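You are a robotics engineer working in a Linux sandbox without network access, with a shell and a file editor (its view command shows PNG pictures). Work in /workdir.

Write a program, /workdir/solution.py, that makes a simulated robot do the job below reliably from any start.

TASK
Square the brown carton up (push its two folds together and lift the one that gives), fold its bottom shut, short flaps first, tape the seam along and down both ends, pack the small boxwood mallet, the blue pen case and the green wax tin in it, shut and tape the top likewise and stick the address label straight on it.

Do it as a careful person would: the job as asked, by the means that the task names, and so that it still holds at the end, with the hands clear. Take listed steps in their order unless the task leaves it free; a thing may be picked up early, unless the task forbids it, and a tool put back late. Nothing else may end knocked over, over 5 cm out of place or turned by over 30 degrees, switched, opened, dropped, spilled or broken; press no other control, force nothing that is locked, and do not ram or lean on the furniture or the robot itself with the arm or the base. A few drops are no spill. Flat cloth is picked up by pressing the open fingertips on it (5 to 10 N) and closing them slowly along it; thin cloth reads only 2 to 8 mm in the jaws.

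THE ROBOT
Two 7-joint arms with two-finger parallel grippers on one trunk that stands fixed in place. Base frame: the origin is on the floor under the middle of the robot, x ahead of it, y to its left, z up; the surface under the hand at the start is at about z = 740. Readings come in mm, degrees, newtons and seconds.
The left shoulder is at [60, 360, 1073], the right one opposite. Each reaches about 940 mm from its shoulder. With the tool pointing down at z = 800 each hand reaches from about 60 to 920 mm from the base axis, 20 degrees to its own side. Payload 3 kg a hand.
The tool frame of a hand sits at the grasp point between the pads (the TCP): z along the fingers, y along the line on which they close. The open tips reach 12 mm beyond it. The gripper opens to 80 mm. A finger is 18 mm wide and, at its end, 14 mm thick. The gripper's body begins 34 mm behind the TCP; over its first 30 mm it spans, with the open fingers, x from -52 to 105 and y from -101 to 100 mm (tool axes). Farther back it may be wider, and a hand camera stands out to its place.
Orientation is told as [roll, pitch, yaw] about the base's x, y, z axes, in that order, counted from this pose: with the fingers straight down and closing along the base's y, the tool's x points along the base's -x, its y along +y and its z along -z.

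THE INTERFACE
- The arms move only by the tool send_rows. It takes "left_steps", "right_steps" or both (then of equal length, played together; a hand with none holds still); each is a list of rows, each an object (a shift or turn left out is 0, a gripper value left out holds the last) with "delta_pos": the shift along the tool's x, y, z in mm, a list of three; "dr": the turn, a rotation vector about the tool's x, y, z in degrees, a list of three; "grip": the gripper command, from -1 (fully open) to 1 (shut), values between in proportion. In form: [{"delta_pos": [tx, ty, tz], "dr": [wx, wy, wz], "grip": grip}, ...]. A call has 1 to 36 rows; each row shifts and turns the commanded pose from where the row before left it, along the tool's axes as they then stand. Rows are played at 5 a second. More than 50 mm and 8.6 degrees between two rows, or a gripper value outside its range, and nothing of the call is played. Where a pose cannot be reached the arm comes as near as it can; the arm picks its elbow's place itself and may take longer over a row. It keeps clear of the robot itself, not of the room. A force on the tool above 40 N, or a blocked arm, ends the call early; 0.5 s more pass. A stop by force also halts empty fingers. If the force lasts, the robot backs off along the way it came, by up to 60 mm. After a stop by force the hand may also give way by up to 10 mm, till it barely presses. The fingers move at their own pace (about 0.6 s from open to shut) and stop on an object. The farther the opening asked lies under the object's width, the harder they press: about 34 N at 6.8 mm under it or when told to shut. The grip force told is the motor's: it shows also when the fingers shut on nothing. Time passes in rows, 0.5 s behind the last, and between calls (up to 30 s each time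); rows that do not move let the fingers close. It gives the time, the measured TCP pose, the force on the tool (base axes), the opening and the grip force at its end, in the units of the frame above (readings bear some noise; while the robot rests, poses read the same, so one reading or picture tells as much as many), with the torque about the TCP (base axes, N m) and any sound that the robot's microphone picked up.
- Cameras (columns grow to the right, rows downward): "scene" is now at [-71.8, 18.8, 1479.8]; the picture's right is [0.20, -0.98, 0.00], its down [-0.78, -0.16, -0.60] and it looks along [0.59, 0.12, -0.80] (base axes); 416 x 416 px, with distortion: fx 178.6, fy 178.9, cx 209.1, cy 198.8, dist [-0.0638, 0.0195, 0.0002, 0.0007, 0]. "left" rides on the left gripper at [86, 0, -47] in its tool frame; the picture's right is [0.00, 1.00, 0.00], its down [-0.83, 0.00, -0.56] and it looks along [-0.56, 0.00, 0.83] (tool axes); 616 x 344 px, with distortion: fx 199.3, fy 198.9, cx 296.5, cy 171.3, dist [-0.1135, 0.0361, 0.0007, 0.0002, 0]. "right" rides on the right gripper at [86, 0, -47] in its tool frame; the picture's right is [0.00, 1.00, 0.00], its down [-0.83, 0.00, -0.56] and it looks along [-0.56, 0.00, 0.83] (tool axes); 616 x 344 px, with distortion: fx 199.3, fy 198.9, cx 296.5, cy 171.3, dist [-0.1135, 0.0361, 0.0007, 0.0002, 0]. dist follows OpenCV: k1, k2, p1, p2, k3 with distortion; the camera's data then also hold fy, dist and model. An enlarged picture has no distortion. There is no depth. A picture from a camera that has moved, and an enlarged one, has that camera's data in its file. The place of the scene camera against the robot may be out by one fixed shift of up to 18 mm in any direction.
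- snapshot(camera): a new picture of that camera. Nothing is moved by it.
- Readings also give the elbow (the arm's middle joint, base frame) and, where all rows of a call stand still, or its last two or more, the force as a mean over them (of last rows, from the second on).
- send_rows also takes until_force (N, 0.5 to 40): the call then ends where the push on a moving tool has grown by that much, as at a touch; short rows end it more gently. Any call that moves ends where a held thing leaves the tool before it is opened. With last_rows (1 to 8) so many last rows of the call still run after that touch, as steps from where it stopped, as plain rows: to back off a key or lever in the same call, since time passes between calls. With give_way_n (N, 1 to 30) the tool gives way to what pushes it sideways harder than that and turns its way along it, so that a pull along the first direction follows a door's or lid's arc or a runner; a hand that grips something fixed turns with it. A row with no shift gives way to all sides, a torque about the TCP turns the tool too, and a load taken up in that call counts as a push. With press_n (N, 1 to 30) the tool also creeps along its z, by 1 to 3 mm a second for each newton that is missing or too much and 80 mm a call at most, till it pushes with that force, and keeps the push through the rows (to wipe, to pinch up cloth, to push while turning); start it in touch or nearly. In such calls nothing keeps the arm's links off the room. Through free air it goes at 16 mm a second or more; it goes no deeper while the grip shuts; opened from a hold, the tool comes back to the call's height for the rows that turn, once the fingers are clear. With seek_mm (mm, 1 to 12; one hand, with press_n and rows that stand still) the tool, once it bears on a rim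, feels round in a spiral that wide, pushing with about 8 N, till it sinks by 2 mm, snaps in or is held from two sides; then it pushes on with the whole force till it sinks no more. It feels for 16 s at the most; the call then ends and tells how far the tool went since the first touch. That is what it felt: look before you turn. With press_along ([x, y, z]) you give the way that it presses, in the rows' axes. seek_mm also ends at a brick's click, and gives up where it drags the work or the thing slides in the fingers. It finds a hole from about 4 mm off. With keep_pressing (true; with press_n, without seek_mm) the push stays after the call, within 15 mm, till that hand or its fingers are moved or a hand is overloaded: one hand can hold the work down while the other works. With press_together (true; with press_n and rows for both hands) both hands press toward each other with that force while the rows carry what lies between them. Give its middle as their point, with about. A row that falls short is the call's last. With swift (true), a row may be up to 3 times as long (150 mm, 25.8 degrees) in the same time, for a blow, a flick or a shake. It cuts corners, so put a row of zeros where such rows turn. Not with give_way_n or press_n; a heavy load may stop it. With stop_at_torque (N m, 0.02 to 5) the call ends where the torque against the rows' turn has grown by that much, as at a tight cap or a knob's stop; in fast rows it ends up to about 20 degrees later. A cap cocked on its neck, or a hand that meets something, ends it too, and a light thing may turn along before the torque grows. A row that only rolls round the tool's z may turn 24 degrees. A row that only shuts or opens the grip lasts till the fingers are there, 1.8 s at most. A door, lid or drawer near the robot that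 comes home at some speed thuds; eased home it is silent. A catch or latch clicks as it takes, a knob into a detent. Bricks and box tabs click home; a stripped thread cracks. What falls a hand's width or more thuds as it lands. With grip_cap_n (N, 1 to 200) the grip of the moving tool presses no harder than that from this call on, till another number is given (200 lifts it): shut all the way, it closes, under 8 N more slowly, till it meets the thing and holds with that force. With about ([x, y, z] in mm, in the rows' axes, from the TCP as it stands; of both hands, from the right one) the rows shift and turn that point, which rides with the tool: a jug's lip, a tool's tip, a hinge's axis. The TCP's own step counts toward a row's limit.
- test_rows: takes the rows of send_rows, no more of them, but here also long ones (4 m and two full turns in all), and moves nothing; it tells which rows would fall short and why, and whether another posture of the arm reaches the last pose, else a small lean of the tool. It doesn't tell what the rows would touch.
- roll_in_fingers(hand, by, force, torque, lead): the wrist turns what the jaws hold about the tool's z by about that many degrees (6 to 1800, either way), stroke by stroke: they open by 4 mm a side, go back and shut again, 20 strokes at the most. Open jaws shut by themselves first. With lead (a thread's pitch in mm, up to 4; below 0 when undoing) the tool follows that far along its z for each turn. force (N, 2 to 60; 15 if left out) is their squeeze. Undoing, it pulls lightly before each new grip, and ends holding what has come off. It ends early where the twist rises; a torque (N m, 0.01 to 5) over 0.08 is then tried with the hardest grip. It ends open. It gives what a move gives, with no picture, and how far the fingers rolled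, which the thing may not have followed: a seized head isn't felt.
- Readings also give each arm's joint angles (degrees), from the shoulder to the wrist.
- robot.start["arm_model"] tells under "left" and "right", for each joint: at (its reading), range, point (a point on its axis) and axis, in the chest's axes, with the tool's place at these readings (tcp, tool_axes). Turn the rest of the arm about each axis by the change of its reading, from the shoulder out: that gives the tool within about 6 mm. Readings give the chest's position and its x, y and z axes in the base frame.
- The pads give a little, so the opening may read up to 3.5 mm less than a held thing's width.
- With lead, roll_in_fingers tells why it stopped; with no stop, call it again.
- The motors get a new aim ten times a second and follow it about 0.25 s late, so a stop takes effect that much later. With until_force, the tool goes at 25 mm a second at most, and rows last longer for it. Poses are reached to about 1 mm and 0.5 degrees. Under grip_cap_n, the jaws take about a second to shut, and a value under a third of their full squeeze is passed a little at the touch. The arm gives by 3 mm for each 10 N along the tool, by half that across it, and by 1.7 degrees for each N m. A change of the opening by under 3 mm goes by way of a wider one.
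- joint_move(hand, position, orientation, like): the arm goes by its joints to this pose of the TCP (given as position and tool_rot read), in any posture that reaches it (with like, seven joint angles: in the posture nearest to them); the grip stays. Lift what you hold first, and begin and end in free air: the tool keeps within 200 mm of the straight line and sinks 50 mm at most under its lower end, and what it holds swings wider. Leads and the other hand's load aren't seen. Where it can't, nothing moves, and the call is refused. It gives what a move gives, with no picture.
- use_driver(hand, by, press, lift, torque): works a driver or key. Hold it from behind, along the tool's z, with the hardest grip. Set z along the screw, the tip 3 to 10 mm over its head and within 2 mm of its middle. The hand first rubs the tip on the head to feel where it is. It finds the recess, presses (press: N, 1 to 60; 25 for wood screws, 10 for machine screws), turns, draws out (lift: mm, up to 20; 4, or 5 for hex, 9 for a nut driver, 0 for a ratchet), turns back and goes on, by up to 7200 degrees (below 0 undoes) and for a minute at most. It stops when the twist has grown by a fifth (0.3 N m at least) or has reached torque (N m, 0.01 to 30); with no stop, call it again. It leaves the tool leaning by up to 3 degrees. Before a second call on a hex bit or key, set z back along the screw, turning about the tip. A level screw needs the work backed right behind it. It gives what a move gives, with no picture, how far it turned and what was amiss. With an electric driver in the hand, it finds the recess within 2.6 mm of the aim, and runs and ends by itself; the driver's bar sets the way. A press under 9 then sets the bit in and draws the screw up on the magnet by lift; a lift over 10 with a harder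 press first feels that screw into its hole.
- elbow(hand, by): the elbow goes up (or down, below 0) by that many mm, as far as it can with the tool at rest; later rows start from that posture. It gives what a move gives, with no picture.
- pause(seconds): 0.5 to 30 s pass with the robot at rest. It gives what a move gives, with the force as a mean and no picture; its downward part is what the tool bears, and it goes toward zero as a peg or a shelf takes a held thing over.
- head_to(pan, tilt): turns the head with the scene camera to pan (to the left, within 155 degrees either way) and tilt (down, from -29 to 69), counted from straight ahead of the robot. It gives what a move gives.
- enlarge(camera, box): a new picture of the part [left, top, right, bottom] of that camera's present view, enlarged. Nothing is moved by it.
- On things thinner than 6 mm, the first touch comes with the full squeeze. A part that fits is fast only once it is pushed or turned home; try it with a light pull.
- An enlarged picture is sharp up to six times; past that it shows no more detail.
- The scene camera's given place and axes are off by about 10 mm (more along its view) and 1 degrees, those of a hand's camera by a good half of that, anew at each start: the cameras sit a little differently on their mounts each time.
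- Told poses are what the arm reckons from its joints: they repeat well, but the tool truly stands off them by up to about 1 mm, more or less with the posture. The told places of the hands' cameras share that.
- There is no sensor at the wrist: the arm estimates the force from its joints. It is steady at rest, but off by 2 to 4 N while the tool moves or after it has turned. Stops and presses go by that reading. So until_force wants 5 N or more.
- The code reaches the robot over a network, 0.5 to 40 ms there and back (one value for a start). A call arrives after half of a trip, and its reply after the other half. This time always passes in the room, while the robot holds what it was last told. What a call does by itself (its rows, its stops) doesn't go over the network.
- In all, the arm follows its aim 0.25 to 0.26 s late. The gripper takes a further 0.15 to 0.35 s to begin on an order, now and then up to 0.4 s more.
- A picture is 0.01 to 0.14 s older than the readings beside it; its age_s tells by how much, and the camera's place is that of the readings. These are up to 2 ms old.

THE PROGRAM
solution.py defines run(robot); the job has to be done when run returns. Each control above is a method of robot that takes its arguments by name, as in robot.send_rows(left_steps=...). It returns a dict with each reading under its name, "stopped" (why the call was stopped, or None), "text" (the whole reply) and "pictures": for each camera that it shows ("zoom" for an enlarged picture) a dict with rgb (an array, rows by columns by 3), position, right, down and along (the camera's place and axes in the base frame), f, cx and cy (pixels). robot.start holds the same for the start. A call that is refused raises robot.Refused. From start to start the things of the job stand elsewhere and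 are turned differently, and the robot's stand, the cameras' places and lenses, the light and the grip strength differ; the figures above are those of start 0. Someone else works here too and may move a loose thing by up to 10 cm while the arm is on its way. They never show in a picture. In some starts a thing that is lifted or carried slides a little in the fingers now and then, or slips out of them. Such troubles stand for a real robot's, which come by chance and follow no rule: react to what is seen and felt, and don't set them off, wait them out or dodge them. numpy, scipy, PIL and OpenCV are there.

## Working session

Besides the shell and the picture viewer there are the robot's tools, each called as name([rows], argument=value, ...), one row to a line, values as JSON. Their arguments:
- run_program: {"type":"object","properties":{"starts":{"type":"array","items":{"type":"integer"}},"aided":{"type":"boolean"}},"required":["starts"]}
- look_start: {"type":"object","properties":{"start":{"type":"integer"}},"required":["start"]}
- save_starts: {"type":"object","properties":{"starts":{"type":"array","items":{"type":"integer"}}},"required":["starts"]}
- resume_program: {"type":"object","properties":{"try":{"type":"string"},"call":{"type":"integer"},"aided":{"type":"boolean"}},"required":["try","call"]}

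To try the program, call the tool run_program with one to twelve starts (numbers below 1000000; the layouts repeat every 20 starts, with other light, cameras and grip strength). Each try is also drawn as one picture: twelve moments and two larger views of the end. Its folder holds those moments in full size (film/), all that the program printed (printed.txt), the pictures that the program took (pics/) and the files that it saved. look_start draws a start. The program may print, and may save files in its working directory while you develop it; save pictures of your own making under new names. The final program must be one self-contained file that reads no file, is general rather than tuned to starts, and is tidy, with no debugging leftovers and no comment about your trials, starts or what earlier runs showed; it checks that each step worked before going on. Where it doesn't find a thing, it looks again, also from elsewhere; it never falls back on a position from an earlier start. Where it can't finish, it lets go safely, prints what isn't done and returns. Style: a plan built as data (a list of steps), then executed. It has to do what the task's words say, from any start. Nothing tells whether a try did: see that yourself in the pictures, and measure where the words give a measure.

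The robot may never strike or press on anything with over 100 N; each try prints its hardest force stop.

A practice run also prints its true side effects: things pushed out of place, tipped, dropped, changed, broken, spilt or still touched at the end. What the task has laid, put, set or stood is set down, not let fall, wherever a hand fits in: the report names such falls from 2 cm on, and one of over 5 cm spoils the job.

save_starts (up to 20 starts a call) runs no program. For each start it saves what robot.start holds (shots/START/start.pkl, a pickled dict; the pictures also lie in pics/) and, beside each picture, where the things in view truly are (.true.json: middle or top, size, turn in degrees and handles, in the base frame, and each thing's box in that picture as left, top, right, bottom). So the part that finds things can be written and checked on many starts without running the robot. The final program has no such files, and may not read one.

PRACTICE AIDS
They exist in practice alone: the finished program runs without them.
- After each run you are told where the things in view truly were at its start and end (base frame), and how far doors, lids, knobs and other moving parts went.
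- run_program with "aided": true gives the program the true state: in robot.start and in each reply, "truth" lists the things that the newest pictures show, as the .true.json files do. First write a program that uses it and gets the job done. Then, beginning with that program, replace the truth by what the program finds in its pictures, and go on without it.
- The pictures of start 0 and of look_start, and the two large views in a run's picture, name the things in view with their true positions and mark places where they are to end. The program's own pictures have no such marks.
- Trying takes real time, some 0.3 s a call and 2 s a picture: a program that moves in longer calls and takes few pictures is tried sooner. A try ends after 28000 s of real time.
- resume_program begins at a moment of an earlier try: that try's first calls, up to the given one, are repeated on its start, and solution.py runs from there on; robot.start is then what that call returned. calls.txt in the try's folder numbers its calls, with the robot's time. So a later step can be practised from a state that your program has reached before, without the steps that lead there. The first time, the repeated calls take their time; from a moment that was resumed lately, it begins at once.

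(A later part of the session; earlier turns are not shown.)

```bash
cd /workdir; cat src/g_job.py
```

```text
# ---------------------------------------------------------------- the job

def carton_look(rim, long_angle, short_angle):
    """The standing carton with its upper flaps folded inward by those angles."""
    def flap(out, half, across, height, angle):
        return np.array([half * out + height * Z + way * np.cross(Z, out) + reach * (Z * cos(angle) - out * sin(angle))
                         for way in (-across, across) for reach in (0, FLAP)])

    parts = [cuboid((-124, 124), (-89, 89), (0, rim + 1.5))]
    for side in (1, -1):
        parts += [flap(side * Y, 88, 120, rim, long_angle), flap(side * X, 123, 85, rim - SHORT_DROP, short_angle)]
    return Look("taped card", 180, (0, 0, rim), [part + 2.5 * X for part in parts])   # the near edges are rounded off


def tube_look(angle):
    return Look("taped card", 180, tube_corners(angle).mean(axis=0), [tube_corners(angle)])


# How far the long and the short flaps on top stand folded inward.
OPEN, SPREAD, SHORTS_IN, FOLDED, TAPED = STATES = (0, 0), (-50, 0), (-50, 66), (45, 87), (90, 90)


def share_of(fit):
    return fit[1]


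class Table:
    """What is known of the things on the table, and how they are looked for."""

    def __init__(self, arms):
        self.arms, self.wary = arms, True
        park(arms)
        self.eye = Eye(arms)
        self.eyes = {"scene": self.eye, **{hand: HandEye(arms, hand) for hand in HANDS}}
        calibrate(arms, self.eye)
        park(arms)
        self.view = self.eye.overview()
        self.things = {**survey(self.view, LOOKS, {}), "table": table_corner(self.view)}
        self.eye.ignored = [self.things["table"].at(cuboid((0,), (0, -1200), (-12, -50)))]   # its edge is as brown as card
        self.box = self.state = None

    def sighting(self, place, look, camera="scene"):
        return Sighting(place, look, self.wary and self.eyes[camera])

    def locate(self, name, camera="scene"):
        place, share = self.eye.follow(LOOKS[name], self.things[name]) if name in self.things else (None, 0)
        if share < 0.6:
            place, share = self.search(name)
        if share < 0.83 and name in ITEMS:
            place, share = max((place, share), self.look_from_above(name, place), key=share_of)
        seen(self.arms, name, place, share, self.things.get(name, place))  # DEV
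        self.things[name] = place
        return self.sighting(place, LOOKS[name], camera)

    def search(self, name):
        for view in self.views():
            for place in survey(view, [name], without(self.things, name)).values():
                closer, share = self.eye.follow(LOOKS[name], place)
                return (closer, share) if share > 0.6 and np.linalg.norm(closer.p - place.p) < 30 else (place, 0.6)
        raise Failed(f"the {name} is nowhere to be seen")

    def look_from_above(self, name, place):
        """Fits a partly hidden item in a view of the left hand's camera."""
        over = Pose(vec(place.x, min(place.y, 375), TABLE + 300), tool_axes(-X), 80)
        hover(self.arms, 300, left=over)
        fit = self.eyes["left"].look().find(LOOKS[name], place)
        log('  above', name, fit[0], diff(fit[0], places(T(self.arms)).get(name, place)), '%.2f' % fit[1])  # DEV
        park(self.arms, ["left"])
        return fit

    def views(self):
        park(self.arms)
        yield self.eye.overview()
        for x, y in ((480, 300), (680, 250)):
            hover(self.arms, 350, **{hand: Pose(vec(x, SIDE[hand] * y, TABLE + 350), tool_axes(-X, 10), 80) for hand in HANDS})
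            views = [self.eyes[hand].look() for hand in HANDS]
            park(self.arms)
            yield from views

    def moved_things(self):
        """Looks over the table and returns the names of the things that show elsewhere than before."""
        view, moved = self.eye.overview(), []
        for name, old in without(self.things, "table", "leaflet", "flat carton").items():
            place, share = view.fit(LOOKS[name], old)
            if share < 0.6:
                place = survey(view, [name], without(self.things, name)).get(name, old)
            if np.linalg.norm(place.p - old.p) > 12:
                place, share = self.eye.follow(LOOKS[name], place)
                log('  review', name, place, diff(place, old), '%.2f' % share)  # DEV
                if share > 0.7 and np.linalg.norm(place.p - old.p) > 12:
                    self.things[name] = place
                    moved.append(name)
        return moved

    def find_stray_gun(self):
        """The Place of the gun's roll, which shows as blue amid tape, and the gun on either side if it is made out."""
        for view in self.views():
            hubs = np.prod([cv2.GaussianBlur(view.mask(colour), (0, 0), view.f[0] / 45) for colour in ("blue", "blue", "tape")], axis=0)
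            roll = view.point(vec(*np.unravel_index(hubs.argmax(), hubs.shape)[::-1]), 55)
            log('  roll', I(roll), '%.4f' % hubs.max())  # DEV
            if hubs.max() > 0.0005:
                view = self.eye.look(roll, 200)
                fits = [(*view.fit(look, guess), look) for look in (LOOKS["gun"], OVERTURNED_GUN) for place in view.candidates(look)[:2]
                        for guess in (place, place.moved(2 * look.middle[0], 2 * look.middle[1], 180))]
                log('  stray', *[f'{p} {s:.2f} {l is OVERTURNED_GUN}' for p, s, l in fits])  # DEV
                gun, share, look = max(fits, key=share_of, default=(None, 0, None))
                return (Place(*gun.at(36 * X)[:2]), self.sighting(gun, look, "right")) if share > 0.68 else (Place(*roll[:2]), None)
        raise Failed("the gun is nowhere to be seen")

    def fit_carton(self, looks, guess):
        """Fits each of the looks, a dict, near guess; looks farther round if none fits there."""
        def near(place):
            self.view = self.eye.look(place.at(np.vstack([part for look in looks.values() for part in look.parts])), 50)
            return {key: self.view.find(look, place) for key, look in looks.items()}

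        fits = near(guess)
        place, share = max(fits.values(), key=share_of)
        if share < 0.6 or apart(place, guess) > 35:
            view = self.eye.look(guess.at(STANDING + 150 * Z), 220)
            fits = near(max((view.find(look, guess.moved(yaw=yaw)) for look in looks.values() for yaw in range(-40, 41, 20)),
                            key=share_of)[0])
        return fits

    def find_tube(self, guess):
        """The lying carton, the angle of its short walls and the share of its outline that is seen."""
        fits = self.fit_carton({angle: tube_look(angle) for angle in (15, 40, 65, 90)}, guess)
        (x, y, yaw, angle), share = max((self.view.fit_outline("taped card", lambda v: [Place(*v[:3]).at(tube_corners(v[3]))],
                                                               (place.x, place.y, place.yaw, angle))
                                         for angle, (place, _) in fits.items()), key=share_of)
        log('  tube', Place(x, y, yaw), round(angle), round(share, 2))  # DEV
        return self.sighting(Place(x, y, yaw), tube_look(angle)), angle, share

    def find_box(self, rim, *states):
        """Finds the standing carton; its upper flaps have to be in one of the states."""
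        fits = self.fit_carton({state: carton_look(rim, *state) for state in STATES}, self.box)
        self.state = max(states, key=lambda state: share_of(fits[state]))
        box, share = fits[self.state]
        log('  states', *['%.2f' % f[1] for f in fits.values()], self.state, '%.2f' % (share - max(f[1] for f in fits.values())))  # DEV
        seen(self.arms, 'box', box, share, self.box)  # DEV
        if share < max(0.45, self.wary * max(map(share_of, fits.values())) - 0.12):
            raise Failed("the carton does not look as it should")
        self.box = self.sighting(box, carton_look(rim, *self.state))
        return self.box

    def shows_tape(self, rim):
        """Whether the last view of the carton shows tape all along the seam and down the near end."""
        strips = [lattice((x, x + 50), (-6, 6), (rim + 2,) * 2, 4) for x in (-115, -55, 5, 65)]
        strips.append(lattice((-124, -124), (-6, 6), (rim - 30, rim - 8), 4))
        tints = [[np.median(sample(self.view.hue[..., 0] - self.view.hue[..., 1], self.view.pixels(self.box.at(strip + y * Y))))
                  for y in (0, -55, 55)] for strip in strips]
        log('  tape', np.round([[seam, seam - np.mean(beside)] for seam, *beside in tints], 2).T.tolist())  # DEV
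        return all(seam - np.mean(beside) > 0.2 for seam, *beside in tints)

    def shows_inside(self, name):
        """Whether the left hand's camera sees the item in the open carton."""
        areas = []
        for x in (-40, 40):
            hover(self.arms, 260, left=self.box(Pose(vec(x, -20, 260), tool_axes(Y, -20), 80)))
            view = self.eyes["left"].look()
            points = self.box.at(lattice((-110, 110), (-75, 75), (40, 40), 4))
            areas.append(220 * 150 * sample(view.mask(LOOKS[name].colour), view.pixels(points)).mean())
        park(self.arms, ["left"])
        log('  inside', name, I(areas))  # DEV
        return max(areas) > 400


class Job:
    """The steps of the work. Each begins by looking, so that it can be tried again after trouble."""

    def __init__(self, robot):
        self.arms = Arms(robot)
        self.table = self.spots = self.gun_home = self.last_hold = None

    def look_around(self):
        self.table = Table(self.arms)
        for name in LOOKS:
            self.table.locate(name)
        self.gun_home = self.table.things["gun"]

    def make_room(self):
        self.spots = choose_spots(self.arms, self.table.things)
        log('  spots', *self.spots[:3])  # DEV
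        self.make_ready(ITEMS)

    def make_ready(self, names):
        """Shifts the named items till each is out of the carton's way and can be taken."""
        for _ in range(2 * len(names)):
            places = {name: self.table.locate(name, "left") for name in names}
            shift = first_shift(self.arms, names, self.table.things, self.spots)
            if not shift:
                break
            name, skill, self.last_hold, goal = shift
            log('  shift', name, skill.__name__, places[name], goal)  # DEV
            skill(self.arms, name, places[name], self.last_hold, goal)
            self.table.things[name] = goal
            park(self.arms, ["left"])

    def keep_room(self):
        """Clears away what has come into the carton's way."""
        if "gun" not in self.table.things:
            self.return_gun()
        for name in self.table.moved_things():
            in_the_way = clearance(self.spots.needed, {name: self.table.things[name]}) < 8
            if name in ITEMS and in_the_way:
                self.make_ready([name])
            elif name == "gun" and (in_the_way or apart(self.table.things[name], self.gun_home) > 110):
                self.return_gun()

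    def return_gun(self):
        """Brings the gun home from where it has fallen or been put."""
        things = {**without(self.table.things, "gun"), "shut carton": self.spots.work}
        for _ in range(7):
            roll, gun = self.table.find_stray_gun()
            if gun and gun.look is LOOKS["gun"] and apart(gun, self.gun_home) < 40:
                self.table.things["gun"] = gun
                return
            skill, *arguments = plan_return(self.arms, roll, gun, things, self.gun_home)
            log('  return', skill.__name__, *[a for a in arguments if isinstance(a, Place)])  # DEV
            skill(self.arms, *arguments)
        raise Failed("the gun cannot be brought back")

    def slide_carton(self):
        """Brings the flat carton to where there is room to open it."""
        for _ in range(3):
            flat = self.table.locate("flat carton")
            if apart(flat, self.spots.flat) < 10:
                return flat
            slide_flat(self.arms, flat, best_way(FLAT, flat, self.spots.flat, without(self.table.things, "flat carton")))
            self.table.things["flat carton"] = self.spots.flat
            park(self.arms)
        return self.table.locate("flat carton")

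    def square_up(self):
        lying = self.spots.lying
        tube, angle, *_ = (self.slide_carton(), FLAT_ANGLE) if "flat carton" in self.table.things else self.table.find_tube(lying)
        if angle < SQUARE_ENOUGH:
            angle = open_flat(self.arms, tube, angle, lying)
            self.table.things.pop("flat carton", None)
            overbend(self.arms, lying, angle)
            park(self.arms)
            if self.table.find_tube(lying)[1] < SQUARE_ENOUGH:
                raise Failed("the carton does not stay square")

    def stand_carton_up(self):
        table, work = self.table, self.spots.work
        lying, angle, share = table.find_tube(self.spots.lying)
        if table.box is None or share > share_of(table.fit_carton({OPEN: carton_look(RIM_UPSIDE_DOWN, *OPEN)}, work)[OPEN]):
            table.box = work
            stand_up(self.arms, lying, angle, best_way(STANDING, stood_up(lying), work, table.things))
            park(self.arms)
        table.find_box(RIM_UPSIDE_DOWN, OPEN)
        self.spots = self.spots._replace(needed=self.spots.packing)

    def box_at_work(self, rim, *states):
        """Finds the standing carton, and brings it back if it has been moved."""
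        table, work = self.table, self.spots.work
        if apart(table.find_box(rim, *states), work) > 25 and table.wary:
            move_box(self.arms, table.box, rim, table.state in (SPREAD, SHORTS_IN), best_way(STANDING, table.box, work, table.things))
            table.box = work
            park(self.arms)
            table.find_box(rim, *states)
        return table.box

    def spread(self, rim):
        spread_long_flaps(self.arms, self.table.find_box(rim, OPEN, SPREAD), rim)
        park(self.arms)
        self.table.find_box(rim, SPREAD)

    def fold_shorts(self, rim):
        fold_short_flaps(self.arms, self.box_at_work(rim, SPREAD, SHORTS_IN), rim)
        park(self.arms)
        self.table.find_box(rim, SHORTS_IN)

    def fold_longs(self, rim):
        box = self.box_at_work(rim, SHORTS_IN, FOLDED)
        if self.table.state != FOLDED:
            fold_long_flaps(self.arms, box, rim)
            park(self.arms)
            self.table.find_box(rim, FOLDED)

    def tape(self, rim):
        table, box = self.table, self.box_at_work(rim, FOLDED, TAPED)
        if not table.shows_tape(rim):
            gun = table.locate("gun", "right")
            del table.things["gun"]
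            tape_seam(self.arms, box, rim, gun, self.gun_home)
            table.things["gun"] = self.gun_home
            park(self.arms)
            far_look(self.arms, box, rim)  # DEV
            table.find_box(rim, TAPED)
            if not table.shows_tape(rim):
                raise Failed("the tape does not run along the whole seam and down the end")

    def turn_upright(self):
        box = self.box_at_work(RIM_UPSIDE_DOWN, TAPED)
        if self.table.shows_tape(RIM_UPSIDE_DOWN):
            turn_over(self.arms, box, self.spots.work)
            self.table.box = self.spots.work
            park(self.arms)
        self.table.find_box(RIM_UPRIGHT, OPEN)
        if self.table.shows_tape(RIM_UPSIDE_DOWN):
            raise Failed("the carton is still upside down")

    def bring_to_box(self, state, action):
        """Does action(box) with what the left hand holds; after trouble, draws back and looks again."""
        aside = self.arms.aim["left"].p
        try:
            action(self.table.box)
        except Failed as trouble:
            if "left" not in self.arms.holding:
                raise
            print(f"Looking again, as {trouble}")
            now = self.arms.aim["left"]
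            self.arms.go("left", [Pose(vec(x, y, TABLE + 260), now.R) for x, y, _ in (now.p, aside)], step=25)
            action(self.table.find_box(RIM_UPRIGHT, state))
        park(self.arms, ["left"])

    def pack(self, name):
        def hold_with(room):
            return best_hold(self.arms, name, {**table.things, "open carton": box}, room)

        table, box = self.table, self.box_at_work(RIM_UPRIGHT, SPREAD)
        if name not in table.things and table.shows_inside(name):
            print(f"The {name} slipped out of the fingers into the carton.")
            return
        place = table.locate(name, "left")
        if not hold_with(2):
            self.make_ready([name])
            place = table.locate(name, "left")
        self.last_hold = hold_with(-5)
        if not self.last_hold:
            raise Failed(f"there is no room to take the {name}")
        take(self.arms, name, place, self.last_hold, place)
        del table.things[name]
        self.arms.go("left", way_in(self.arms, self.last_hold.with_gap(0))[::-1], step=25)
        place.confirm_held(self.last_hold, self.arms.pose("left"))
        self.bring_to_box(SPREAD, lambda box: lay_in(self.arms, name, box))
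        table.shows_inside(name)  # DEV

    def label(self):
        box = self.box_at_work(RIM_UPRIGHT, TAPED)
        if not self.label_place():
            self.last_hold = None
            grasp = take_label(self.arms, self.table.locate("feeder"), box)
            self.bring_to_box(TAPED, lambda box: lay_label(self.arms, box, grasp))
        press_label(self.arms, self.table.box)
        park(self.arms)
        self.table.find_box(RIM_UPRIGHT, TAPED)
        place = self.label_place()
        if not place or abs(wrap(place.yaw - self.table.box.yaw, 180)) > 6:
            raise Failed("the label does not lie straight on the carton")

    def label_place(self):
        """Where the last view of the carton shows the label on it, or None."""
        wanted = self.table.box.moved(LABEL_END - LABEL_LENGTH / 2, LABEL_SIDE)
        place, share = self.table.view.fit(STUCK_LABEL, wanted)
        log('  label', diff(place, wanted), '%.2f' % share)  # DEV
        return place if share > 0.55 else None

    def let_go(self):
        """After trouble: puts back what the left hand holds, opens both hands and takes them away."""
        arms = self.arms
        with suppress(Failed, arms.robot.Refused):
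            if "left" in arms.holding and self.last_hold:
                put_back(arms, self.last_hold)
        with suppress(Failed, arms.robot.Refused):
            arms.try_move(*(arms.aim[hand].with_gap(min(80, arms.gap(hand) + 20)) for hand in HANDS), dwell=3)
            arms.try_move(*(pose.plus(25 * Z - 25 * pose.R[:, 2]) for pose in arms.aim.values()), step=8)
            park(arms)


PLAN = [
    ("find the things", Job.look_around),
    ("make room", Job.make_room),
    ("square the carton up", Job.square_up),
    ("stand the carton on its top", Job.stand_carton_up),
    ("spread the long bottom flaps", Job.spread, RIM_UPSIDE_DOWN),
    ("fold the short bottom flaps", Job.fold_shorts, RIM_UPSIDE_DOWN),
    ("fold the long bottom flaps", Job.fold_longs, RIM_UPSIDE_DOWN),
    ("tape the bottom", Job.tape, RIM_UPSIDE_DOWN),
    ("turn the carton upright", Job.turn_upright),
    ("spread the long top flaps", Job.spread, RIM_UPRIGHT),
    *((f"pack the {name}", Job.pack, name) for name in ITEMS),
    ("fold the short top flaps", Job.fold_shorts, RIM_UPRIGHT),
    ("fold the long top flaps", Job.fold_longs, RIM_UPRIGHT),
    ("tape the top", Job.tape, RIM_UPRIGHT),
    ("stick the label on", Job.label),
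]


def attempt(job, title, step, arguments):
    """Tries a step up to six times; the last time, doubts from the pictures do not stop it."""
    for tries_left in reversed(range(6)):
        try:
            if job.spots:
                job.table.wary = tries_left > 0
            if job.spots and job.table.wary:
                job.keep_room()
            step(job, *arguments)
            return True
        except (Failed, job.arms.robot.Refused) as trouble:
            failed(job, title, trouble)  # DEV
            print(f"Trouble in '{title}': {trouble}")
            job.let_go()
    return False


def run(robot):
    job = Job(robot)
    for number, (title, step, *arguments) in enumerate(PLAN):
        log('==', title)  # DEV
        if not attempt(job, title, step, arguments):
            print("Not done: " + "; ".join(title for title, *_ in PLAN[number:]))
            return
```

```bash
cd /workdir; cat src/b2_see.py
```

```text
# ---------------------------------------------------------------- seeing

def cuboid(xs, ys, zs):
    return np.array([(x, y, z) for x in xs for y in ys for z in zs], float)


def rings(axis, centre, *sections):
    """Circles round an axis; a section is (way along the axis, radius)."""
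    spokes = np.array([rot(axis, angle) @ Y for angle in range(0, 360, 12)])
    return np.vstack([vec(*centre) + way * axis + radius * spokes for way, radius in sections])


def on_leaflet(*points):
    return np.array([(up * sin(LEAFLET_LEAN), y, up * cos(LEAFLET_LEAN)) for y, up in points])


# Hues are log(red / green) and log(blue / green), less those of the table.
HUES = {"card": (0.18, -0.24), "tape": (0.35, -0.62), "yellow": (0.17, -0.82), "green": (-0.39, -0.29),
        "navy": (-0.29, 0.49), "blue": (-0.40, 0.43)}

# How a thing looks: its colour, the turn after which it looks alike, the point that shows
# in the middle of its patch of colour, and its convex parts.
Look = namedtuple("Look", "colour period middle parts")
LOOKS = {
    "gun": Look("blue", 360, (36, 11, 55), [rings(Z, (36, 10.5, 0), (55, 38)), cuboid((-151.5, -23), (-26, -8), (14, 44))]),
    "feeder": Look("label", 180, (5, 0, 75), [cuboid((-57.5, 57.5), (-38, 38), (75.3,))]),
    "leaflet": Look("taped card", 360, on_leaflet((102, 53))[0],
                    [on_leaflet((117, 91), (55, 67), (55, 40), (86, 16), (149, 40), (149, 67)),
                     on_leaflet((-52, 15), (-52, 83), (-147, 83), (-147, 15)),
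                     on_leaflet((178, 249), (126, 230), (126, 193), (178, 213))]),
    "pen case": Look("navy", 180, (0, 0, 12), [cuboid((-74.5, 74.5), (-19.5, 19.5), (0, 24))]),
    "tin": Look("green", 1, (0, 0, 12), [rings(Z, (0, 0, 0), (0, 26.5), (24, 27.5))]),
    "mallet": Look("yellow", 360, (-20, 0, 25),
                   [rings(X, (0, 0, 26.5), (-97, 22), (-90, 26.8), (-19, 24.8), (-8.5, 20)),
                    rings(X, (0, 0, 23.5), (-10, 11), (80, 13)), rings(X, (0, 0, 22), (78, 13), (89, 14.7), (95.5, 11))]),
    "flat carton": Look("card", 180, (0, 0, 7),
                        [np.vstack([cuboid((-137, 141), (-203.5,), (8,)), cuboid((-137, 133), (203,), (0, 7))])]),
}

# With its side plate up, the gun shows little more of its blue than the handle.
OVERTURNED_GUN = Look("blue", 360, (-87, 17, 34), [np.minimum(rings(Z, (36, -10.5, 0), (54, 38)), (100, -23, 54)),
                                                   cuboid((-151.5, -28), (8, 26), (14, 44))])

# The dark parts of an open hand, in its tool frame: both pads and the camera.
HAND_MARKS = [cuboid((-9.5, 9.5), (40, 49), (-4.6, 9.9)), cuboid((-9.5, 9.5), (-49, -40), (-4.6, 9.9)),
              vec(92.3, 0, -65.5) + cuboid(*[(-12, 12)] * 3) @ rot(Y, 34)]


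def drawn(parts, shape):
    """The pixels that convex parts cover."""
    canvas = np.zeros(shape, np.uint8)
    for part in parts:
        cv2.fillConvexPoly(canvas, cv2.convexHull(np.round(16 * part).astype(np.int32)), 1, shift=4)
    return canvas


def sample(image, pixels):
    return ndimage.map_coordinates(image, np.moveaxis(pixels, -1, 0)[::-1], order=1, mode="nearest", output=float)


def outline_of(parts, shape):
    """Points along the outline of convex parts, as weights of the parts' corners, and the normals there."""
    corners, weights, normals, first = np.vstack(parts), [], [], 0
    for part in parts:
        hull = first + cv2.convexHull(part.astype(np.float32), returnPoints=False).ravel()
        first += len(part)
        for a, b in zip(hull, np.roll(hull, -1)):
            side = corners[b] - corners[a]
            count = 1 + int(np.linalg.norm(side) / 4)
            weights.append(np.zeros((count, len(corners))))
            weights[-1][:, b] = (np.arange(count) + 0.5) / count
            weights[-1][:, a] = 1 - weights[-1][:, b]
            normals += [unit((side[1], -side[0]))] * count
    weights, normals = np.vstack(weights), np.array(normals)
    outer = sample(drawn(parts, shape), weights @ corners + 2.5 * normals) < 0.5
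    return weights[outer], normals[outer]


class View:
    """A picture with its camera's data; error is the camera's turn and shift against what is told."""

    def __init__(self, picture, error, table_colour=(1, 1, 1), ignored=()):
        self.picture, self.shape = picture, picture["rgb"].shape[:2]
        self.with_error(error)
        self.f, self.centre = vec(picture["f"], picture.get("fy", picture["f"])), vec(picture["cx"], picture["cy"]) - 0.5
        self.rgb = cv2.GaussianBlur(picture["rgb"].astype(np.float32), (0, 0), 0.7) + 4
        logs = np.log(self.rgb / table_colour)
        self.light, self.hue = logs[..., 1], logs[..., ::2] - logs[..., 1:2]
        self.ignored = drawn([self.pixels(part) for part in ignored], self.shape)

    def with_error(self, error):
        self.position = vec(*self.picture["position"]) + error[3:]
        self.axes = Rotation.from_rotvec(error[:3], degrees=True).apply([self.picture[k] for k in ("right", "down", "along")])
        return self

    def stretch(self, flat):
        (k1, k2), r2 = self.picture.get("dist", (0, 0))[:2], np.minimum(np.sum(flat ** 2, axis=-1, keepdims=True), 3.5)
        return 1 + k1 * r2 + k2 * r2 ** 2

    def pixels(self, points):
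        local = (points - self.position) @ self.axes.T
        flat = local[..., :2] / np.maximum(local[..., 2:], 10)
        return self.centre + self.f * flat * self.stretch(flat)

    def point(self, pixel, height):
        flat = seen = (pixel - self.centre) / self.f
        for _ in range(4):
            flat = seen / self.stretch(flat)
        ray = np.r_[flat, 1] @ self.axes
        return self.position + ray * (TABLE + height - self.position[2]) / ray[2]

    def mask(self, colour):
        """How much each pixel has that colour, from 0 to 1."""
        if colour in HUES:
            off = np.linalg.norm(self.hue - HUES[colour], axis=-1) / np.linalg.norm(HUES[colour])
            return np.clip(1.5 - (4 if colour in ("tape", "yellow") else 2) * off, 0, 1)
        if colour == "taped card":
            along, across = np.moveaxis(self.hue @ rot(Z, heading(HUES["card"]) - 3)[:2, :2], -1, 0)
            return np.clip((along - 1.5 * np.abs(across)) / 0.14 - 0.5, 0, 1)
        grey = np.clip(3 - 8 * np.linalg.norm(self.hue, axis=-1), 0, 1)
        dark = np.clip(0.5 - (self.light + 0.6) / 0.4, 0, 1)
        if colour == "label":
            solid = np.uint8(ndimage.grey_opening(grey * dark, 2) > 0.5)
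            hulls = map(cv2.convexHull, cv2.findContours(solid, cv2.RETR_EXTERNAL, cv2.CHAIN_APPROX_SIMPLE)[0])
            return (1 - dark) * drawn([hull for hull in hulls if np.ptp(hull, axis=0).max() < 0.25 * self.f[0]], self.shape)
        return grey * (dark if colour == "dark" else 1 - dark)

    def edges(self, mask, points, normals, reach):
        """How far along its normal from each point the mask ends in a sharp edge; nan where it does not."""
        steps = np.arange(-reach, reach + 0.1, 0.25)

        def fall(image, way):
            inner, outer = (sample(image, points[:, None] + (steps[:, None] + w) * normals[:, None]) for w in (-way, way))
            return inner - outer

        ends = (fall(mask, 3) + fall(mask, 4.5)) / 2
        sharp = np.linalg.norm([fall(self.rgb[..., k], 0.8) for k in range(3)], axis=0)
        rating = sharp * np.clip(4 * ends - 1.2, 0, 1) * (1 - 0.3 * np.abs(steps) / max(reach, 8))
        return np.where(rating.max(axis=1) > 6, steps[rating.argmax(axis=1)], np.nan)

    def fit_outline(self, colour, model, values, reaches=(16, 10, 6, 4, 4)):
        """Changes values till the outline of the parts model(values) lies on the edges of that colour.

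        Returns them and the share of the outline that does.
        """
        values, mask = vec(*values), self.mask(colour)
        for reach in reaches:
            weights, normals = outline_of([self.pixels(part) for part in model(values)], self.shape)
            points, *moved = (weights @ self.pixels(np.vstack(model(values + change))) for change in (0, *np.eye(len(values))))
            ways = self.edges(mask, points, normals, reach)
            counted = sample(self.ignored, points + np.nan_to_num(ways)[:, None] * normals) < 0.5
            seen = np.isfinite(ways) & counted
            if seen.sum() < 10:
                return values, 0.0
            slopes = np.sum((moved - points) * normals, axis=-1).T
            fit = optimize.least_squares(lambda change: np.r_[slopes[seen] @ change - ways[seen], 0.2 * change],
                                         np.zeros(len(values)), loss="cauchy", f_scale=reach / 3)
            values = values + fit.x
        return values, np.sum(np.abs(fit.fun[:seen.sum()]) < 3) / np.mean([len(counted), counted.sum()])

    def fit(self, look, guess):
        """The Place near guess where a thing of that look stands, and the share of its outline that is seen."""
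        (x, y, yaw), share = self.fit_outline(look.colour, lambda v: [Place(*v).at(part) for part in look.parts],
                                              (guess.x, guess.y, guess.yaw))
        return Place(x, y, wrap(yaw, look.period)), share

    def best_shift(self, colour, parts):
        """The shift in pixels that lays the parts best on a patch of that colour."""
        inside = drawn([self.pixels(part) for part in parts], self.shape)
        match = signal.correlate(self.mask(colour), 2.0 * inside - cv2.dilate(inside, np.ones((11, 11))), "same")
        return np.unravel_index(match.argmax(), match.shape)[::-1] - vec(*self.shape[::-1]) // 2

    def find(self, look, place):
        """As fit, for a thing that may have been shifted from place."""
        middle = place.at(look.middle)
        pixel = self.pixels(middle) + self.best_shift(look.colour, [place.at(part) for part in look.parts])
        shifted = Place(*(place.p + self.point(pixel, look.middle[2]) - middle)[:2], place.yaw)
        return max((self.fit(look, guess) for guess in (place, shifted)), key=lambda fit: fit[1])

    def overlap(self, colour, parts):
        """How well the parts and the patches of that colour round them agree, from 0 to 1."""
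        inside, patches = drawn([self.pixels(part) for part in parts], self.shape), self.mask(colour) > 0.5
        return np.sum(patches & inside) / (1 + np.sum(patches & cv2.dilate(inside, np.ones((81, 81))) | inside))

    def candidates(self, look):
        """Places where a thing of that look may stand, the likeliest first."""
        mask = cv2.morphologyEx(np.uint8(self.mask(look.colour) > 0.5), cv2.MORPH_OPEN, np.ones((3, 3)))
        _, patches, sizes, middles = cv2.connectedComponentsWithStats(cv2.morphologyEx(mask, cv2.MORPH_CLOSE, np.ones((5, 5))))

        def match(place):
            inside = drawn([self.pixels(place.at(part)) for part in look.parts], self.shape)
            around = cv2.dilate(inside, np.ones((7, 7)))
            return np.sum(mask & inside) / (1 + np.sum(mask & around | inside))

        places = []
        for patch in 1 + np.argsort(-sizes[1:, cv2.CC_STAT_AREA])[:12]:
            x, y, _ = self.point(middles[patch], look.middle[2])
            if 150 < x < 1100 and abs(y) < 700:
                places.append(max((Place(x, y, yaw).moved(-look.middle[0], -look.middle[1]) for yaw in range(-180, 180, 10)), key=match))
        return sorted((place for place in places if match(place) > 0.35), key=match, reverse=True)


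def colour_of_table(picture, xs, ys):
    view = View(picture, np.zeros(6))
    pixels = view.pixels(lattice(xs, ys, (TABLE, TABLE)))
    colours = np.array([sample(view.rgb[..., k], pixels) for k in range(3)]).T
    return np.median(colours[colours[:, 2] > np.percentile(colours[:, 2], 35)], axis=0)


class HandEye:
    """A hand's camera. Made with the open hand high over the table: the pads show how it sits on its mount."""

    def __init__(self, arms, hand):
        self.arms, self.hand = arms, hand
        picture, pose = arms.picture(hand), arms.pose(hand)
        self.table_colour = colour_of_table(picture, (420, 650), (SIDE[hand] * 250, SIDE[hand] * 500))
        shift, share = View(picture, np.zeros(6), self.table_colour).fit_outline(
            "dark", lambda shift: [pose.p + (pad - shift) @ pose.R.T for pad in HAND_MARKS[:2]], np.zeros(3), (20, 16, 10, 6, 4))
        self.shift = shift * (share > 0.4)

    def look(self, points=None):
        return View(self.arms.picture(self.hand), np.r_[0, 0, 0, self.arms.pose(self.hand).R @ self.shift], self.table_colour)


class Eye:
    """Takes enlarged views with the scene camera and finds things in them."""

    def __init__(self, arms):
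        self.arms, self.error, self.wide = arms, np.zeros(6), arms.picture("scene")
        self.table_colour = colour_of_table(self.wide, (420, 820), (-480, 480))
        self.ignored = []

    def look(self, points, margin=40):
        """A view of the points with about margin round them."""
        view = View(self.wide, self.error)
        pixels, size = view.pixels(np.vstack([points + margin * way for way in (X, -X, Y, -Y)])), vec(*view.shape[::-1])
        sides = np.round(size * np.clip(np.max(np.ptp(pixels, axis=0) / size), 1 / 7, 1))
        corner = np.round(np.clip((pixels.min(axis=0) + pixels.max(axis=0) - sides) / 2, 0, size - sides))
        reply = self.arms.call("enlarge", camera="scene", box=np.r_[corner, corner + sides].astype(int).tolist())
        return View(reply["pictures"]["zoom"], self.error, self.table_colour, self.ignored)

    def overview(self):
        return self.look(cuboid((200, 950), (-520, 570), (TABLE,)), 0)

    def follow(self, look, place):
        """Looks closely where a thing is thought to be; returns its Place and the share of its outline seen."""
        for _ in range(3):
            last, (place, share) = place, self.look(place.at(np.vstack(look.parts))).find(look, place)
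            if np.linalg.norm(place.p - last.p) < 25:
                break
        return place, share

    def spot_hand(self, hand):
        """A view of the open hand, its TCP and the pixel where that shows; None if the hand is not made out."""
        pose = self.arms.pose(hand)
        view = self.look(pose.p, 100)

        def marks(shift):
            return [pose.p + part @ pose.R.T + shift @ view.axes[:2] for part in HAND_MARKS]

        found = view.best_shift("dark", marks(np.zeros(2)))
        shift, share = view.fit_outline("dark", marks, found * (view.axes[2] @ (pose.p - view.position)) / view.f)
        return (view, pose.p, view.pixels(pose.p + shift @ view.axes[:2])) if share > 0.5 else None

    def adjust(self, spots):
        """Finds the camera's error from spots of the hands. Returns how many of them agree with it."""
        def misses(error):
            return np.array([(view.with_error(error).pixels(point) - pixel) * 800 / view.f for view, point, pixel in spots])

        self.error = optimize.least_squares(lambda error: np.r_[misses(error).ravel(), error / (3, 3, 3, 40, 40, 40)],
                                            self.error, loss="soft_l1", f_scale=0.7).x
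        return np.sum(np.linalg.norm(misses(self.error), axis=1) < 1.5)


class Sighting(Place):
    """Where a thing was seen. Just before it is touched, confirm looks whether it is still there."""

    def __init__(self, place, look, eye):
        super().__init__(place.x, place.y, place.yaw)
        self.look, self.eye = look, eye

    def confirm(self):
        if self.eye:
            place, share = self.eye.look(self.at(np.vstack(self.look.parts))).find(self.look, self)
            log('  confirm', self.look.colour, diff(place, self), '%.2f' % share)  # DEV
            if share > 0.3 and np.linalg.norm(place.p - self.p) > 14:
                raise Failed("it is no longer where it was seen")

    def confirm_held(self, hold, now):
        """Looks whether the thing sits in the hand, which is at now, as it should after taking it at hold."""
        if self.eye:
            parts = [now.p + (self.at(part) - hold.p) @ hold.R @ now.R.T for part in self.look.parts]
            overlap = self.eye.look().overlap(self.look.colour, parts)
            log('  held', self.look.colour, '%.2f' % overlap)  # DEV


def table_corner(view):
    """The table's near left corner, from the steepest rises of light across its two edges."""
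    def edge(ways, across, spread):
        light = np.exp(2 * sample(view.light, view.pixels(ways[:, None, None] * across + spread + TABLE * Z)))
        return ways[np.argmax(ndimage.gaussian_filter1d(np.percentile(light, 75, axis=1), 2, order=1))]

    front = edge(np.arange(150, 520, 3), X, np.outer(np.arange(-450, 450, 10), Y))
    return Place(front, edge(np.arange(720, 440, -3), Y, np.outer(front + np.arange(250, 550, 10), X)))


def survey(view, names, known):
    """The Places of those of the named things that the view shows apart from the known things."""
    found = {}
    for name in names:
        look = LOOKS[name]
        fits = [(place, share) for place, share in (view.fit(look, guess) for guess in view.candidates(look)[:4])
                if share > 0.6 and clearance(place.at([look.middle]), {**known, **found}) > 10]
        if fits:
            found[name] = max(fits, key=lambda fit: fit[1])[0]
    return found


def park(arms, hands=HANDS):
    """Takes the open hands out of the scene camera's way, with their last joints as they are."""
    def parked(hand):
        model, home = arms.model[hand], Pose(vec(420, SIDE[hand] * 350, TABLE + 380), tool_axes(-X), 80)
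        return home._replace(R=model.forward(model.with_wrist(model.posture(home), arms.joints(hand)[6]))[0].R)

    hover(arms, 295, **{hand: parked(hand) for hand in hands})


def calibrate(arms, eye):
    """Shows the scene camera both hands at several places and takes its error from that."""
    spots = []
    for places in (((450, 230, 280), (400, -150, 280)), ((420, 330, 130), (360, -330, 130)),
                   ((420, 130, 130), (400, -150, 130)), ((640, 200, 130), (520, -420, 130))):
        arms.move(*(Pose(vec(x, y, TABLE + z), tool_axes(unit((-x, -y, 0)), -15), 80) for x, y, z in places), dwell=2)
        spots += filter(None, map(eye.spot_hand, HANDS))
        agreeing = eye.adjust(spots) if spots else 0
    if agreeing < 4:
        raise Failed("the scene camera does not make out the hands")
```

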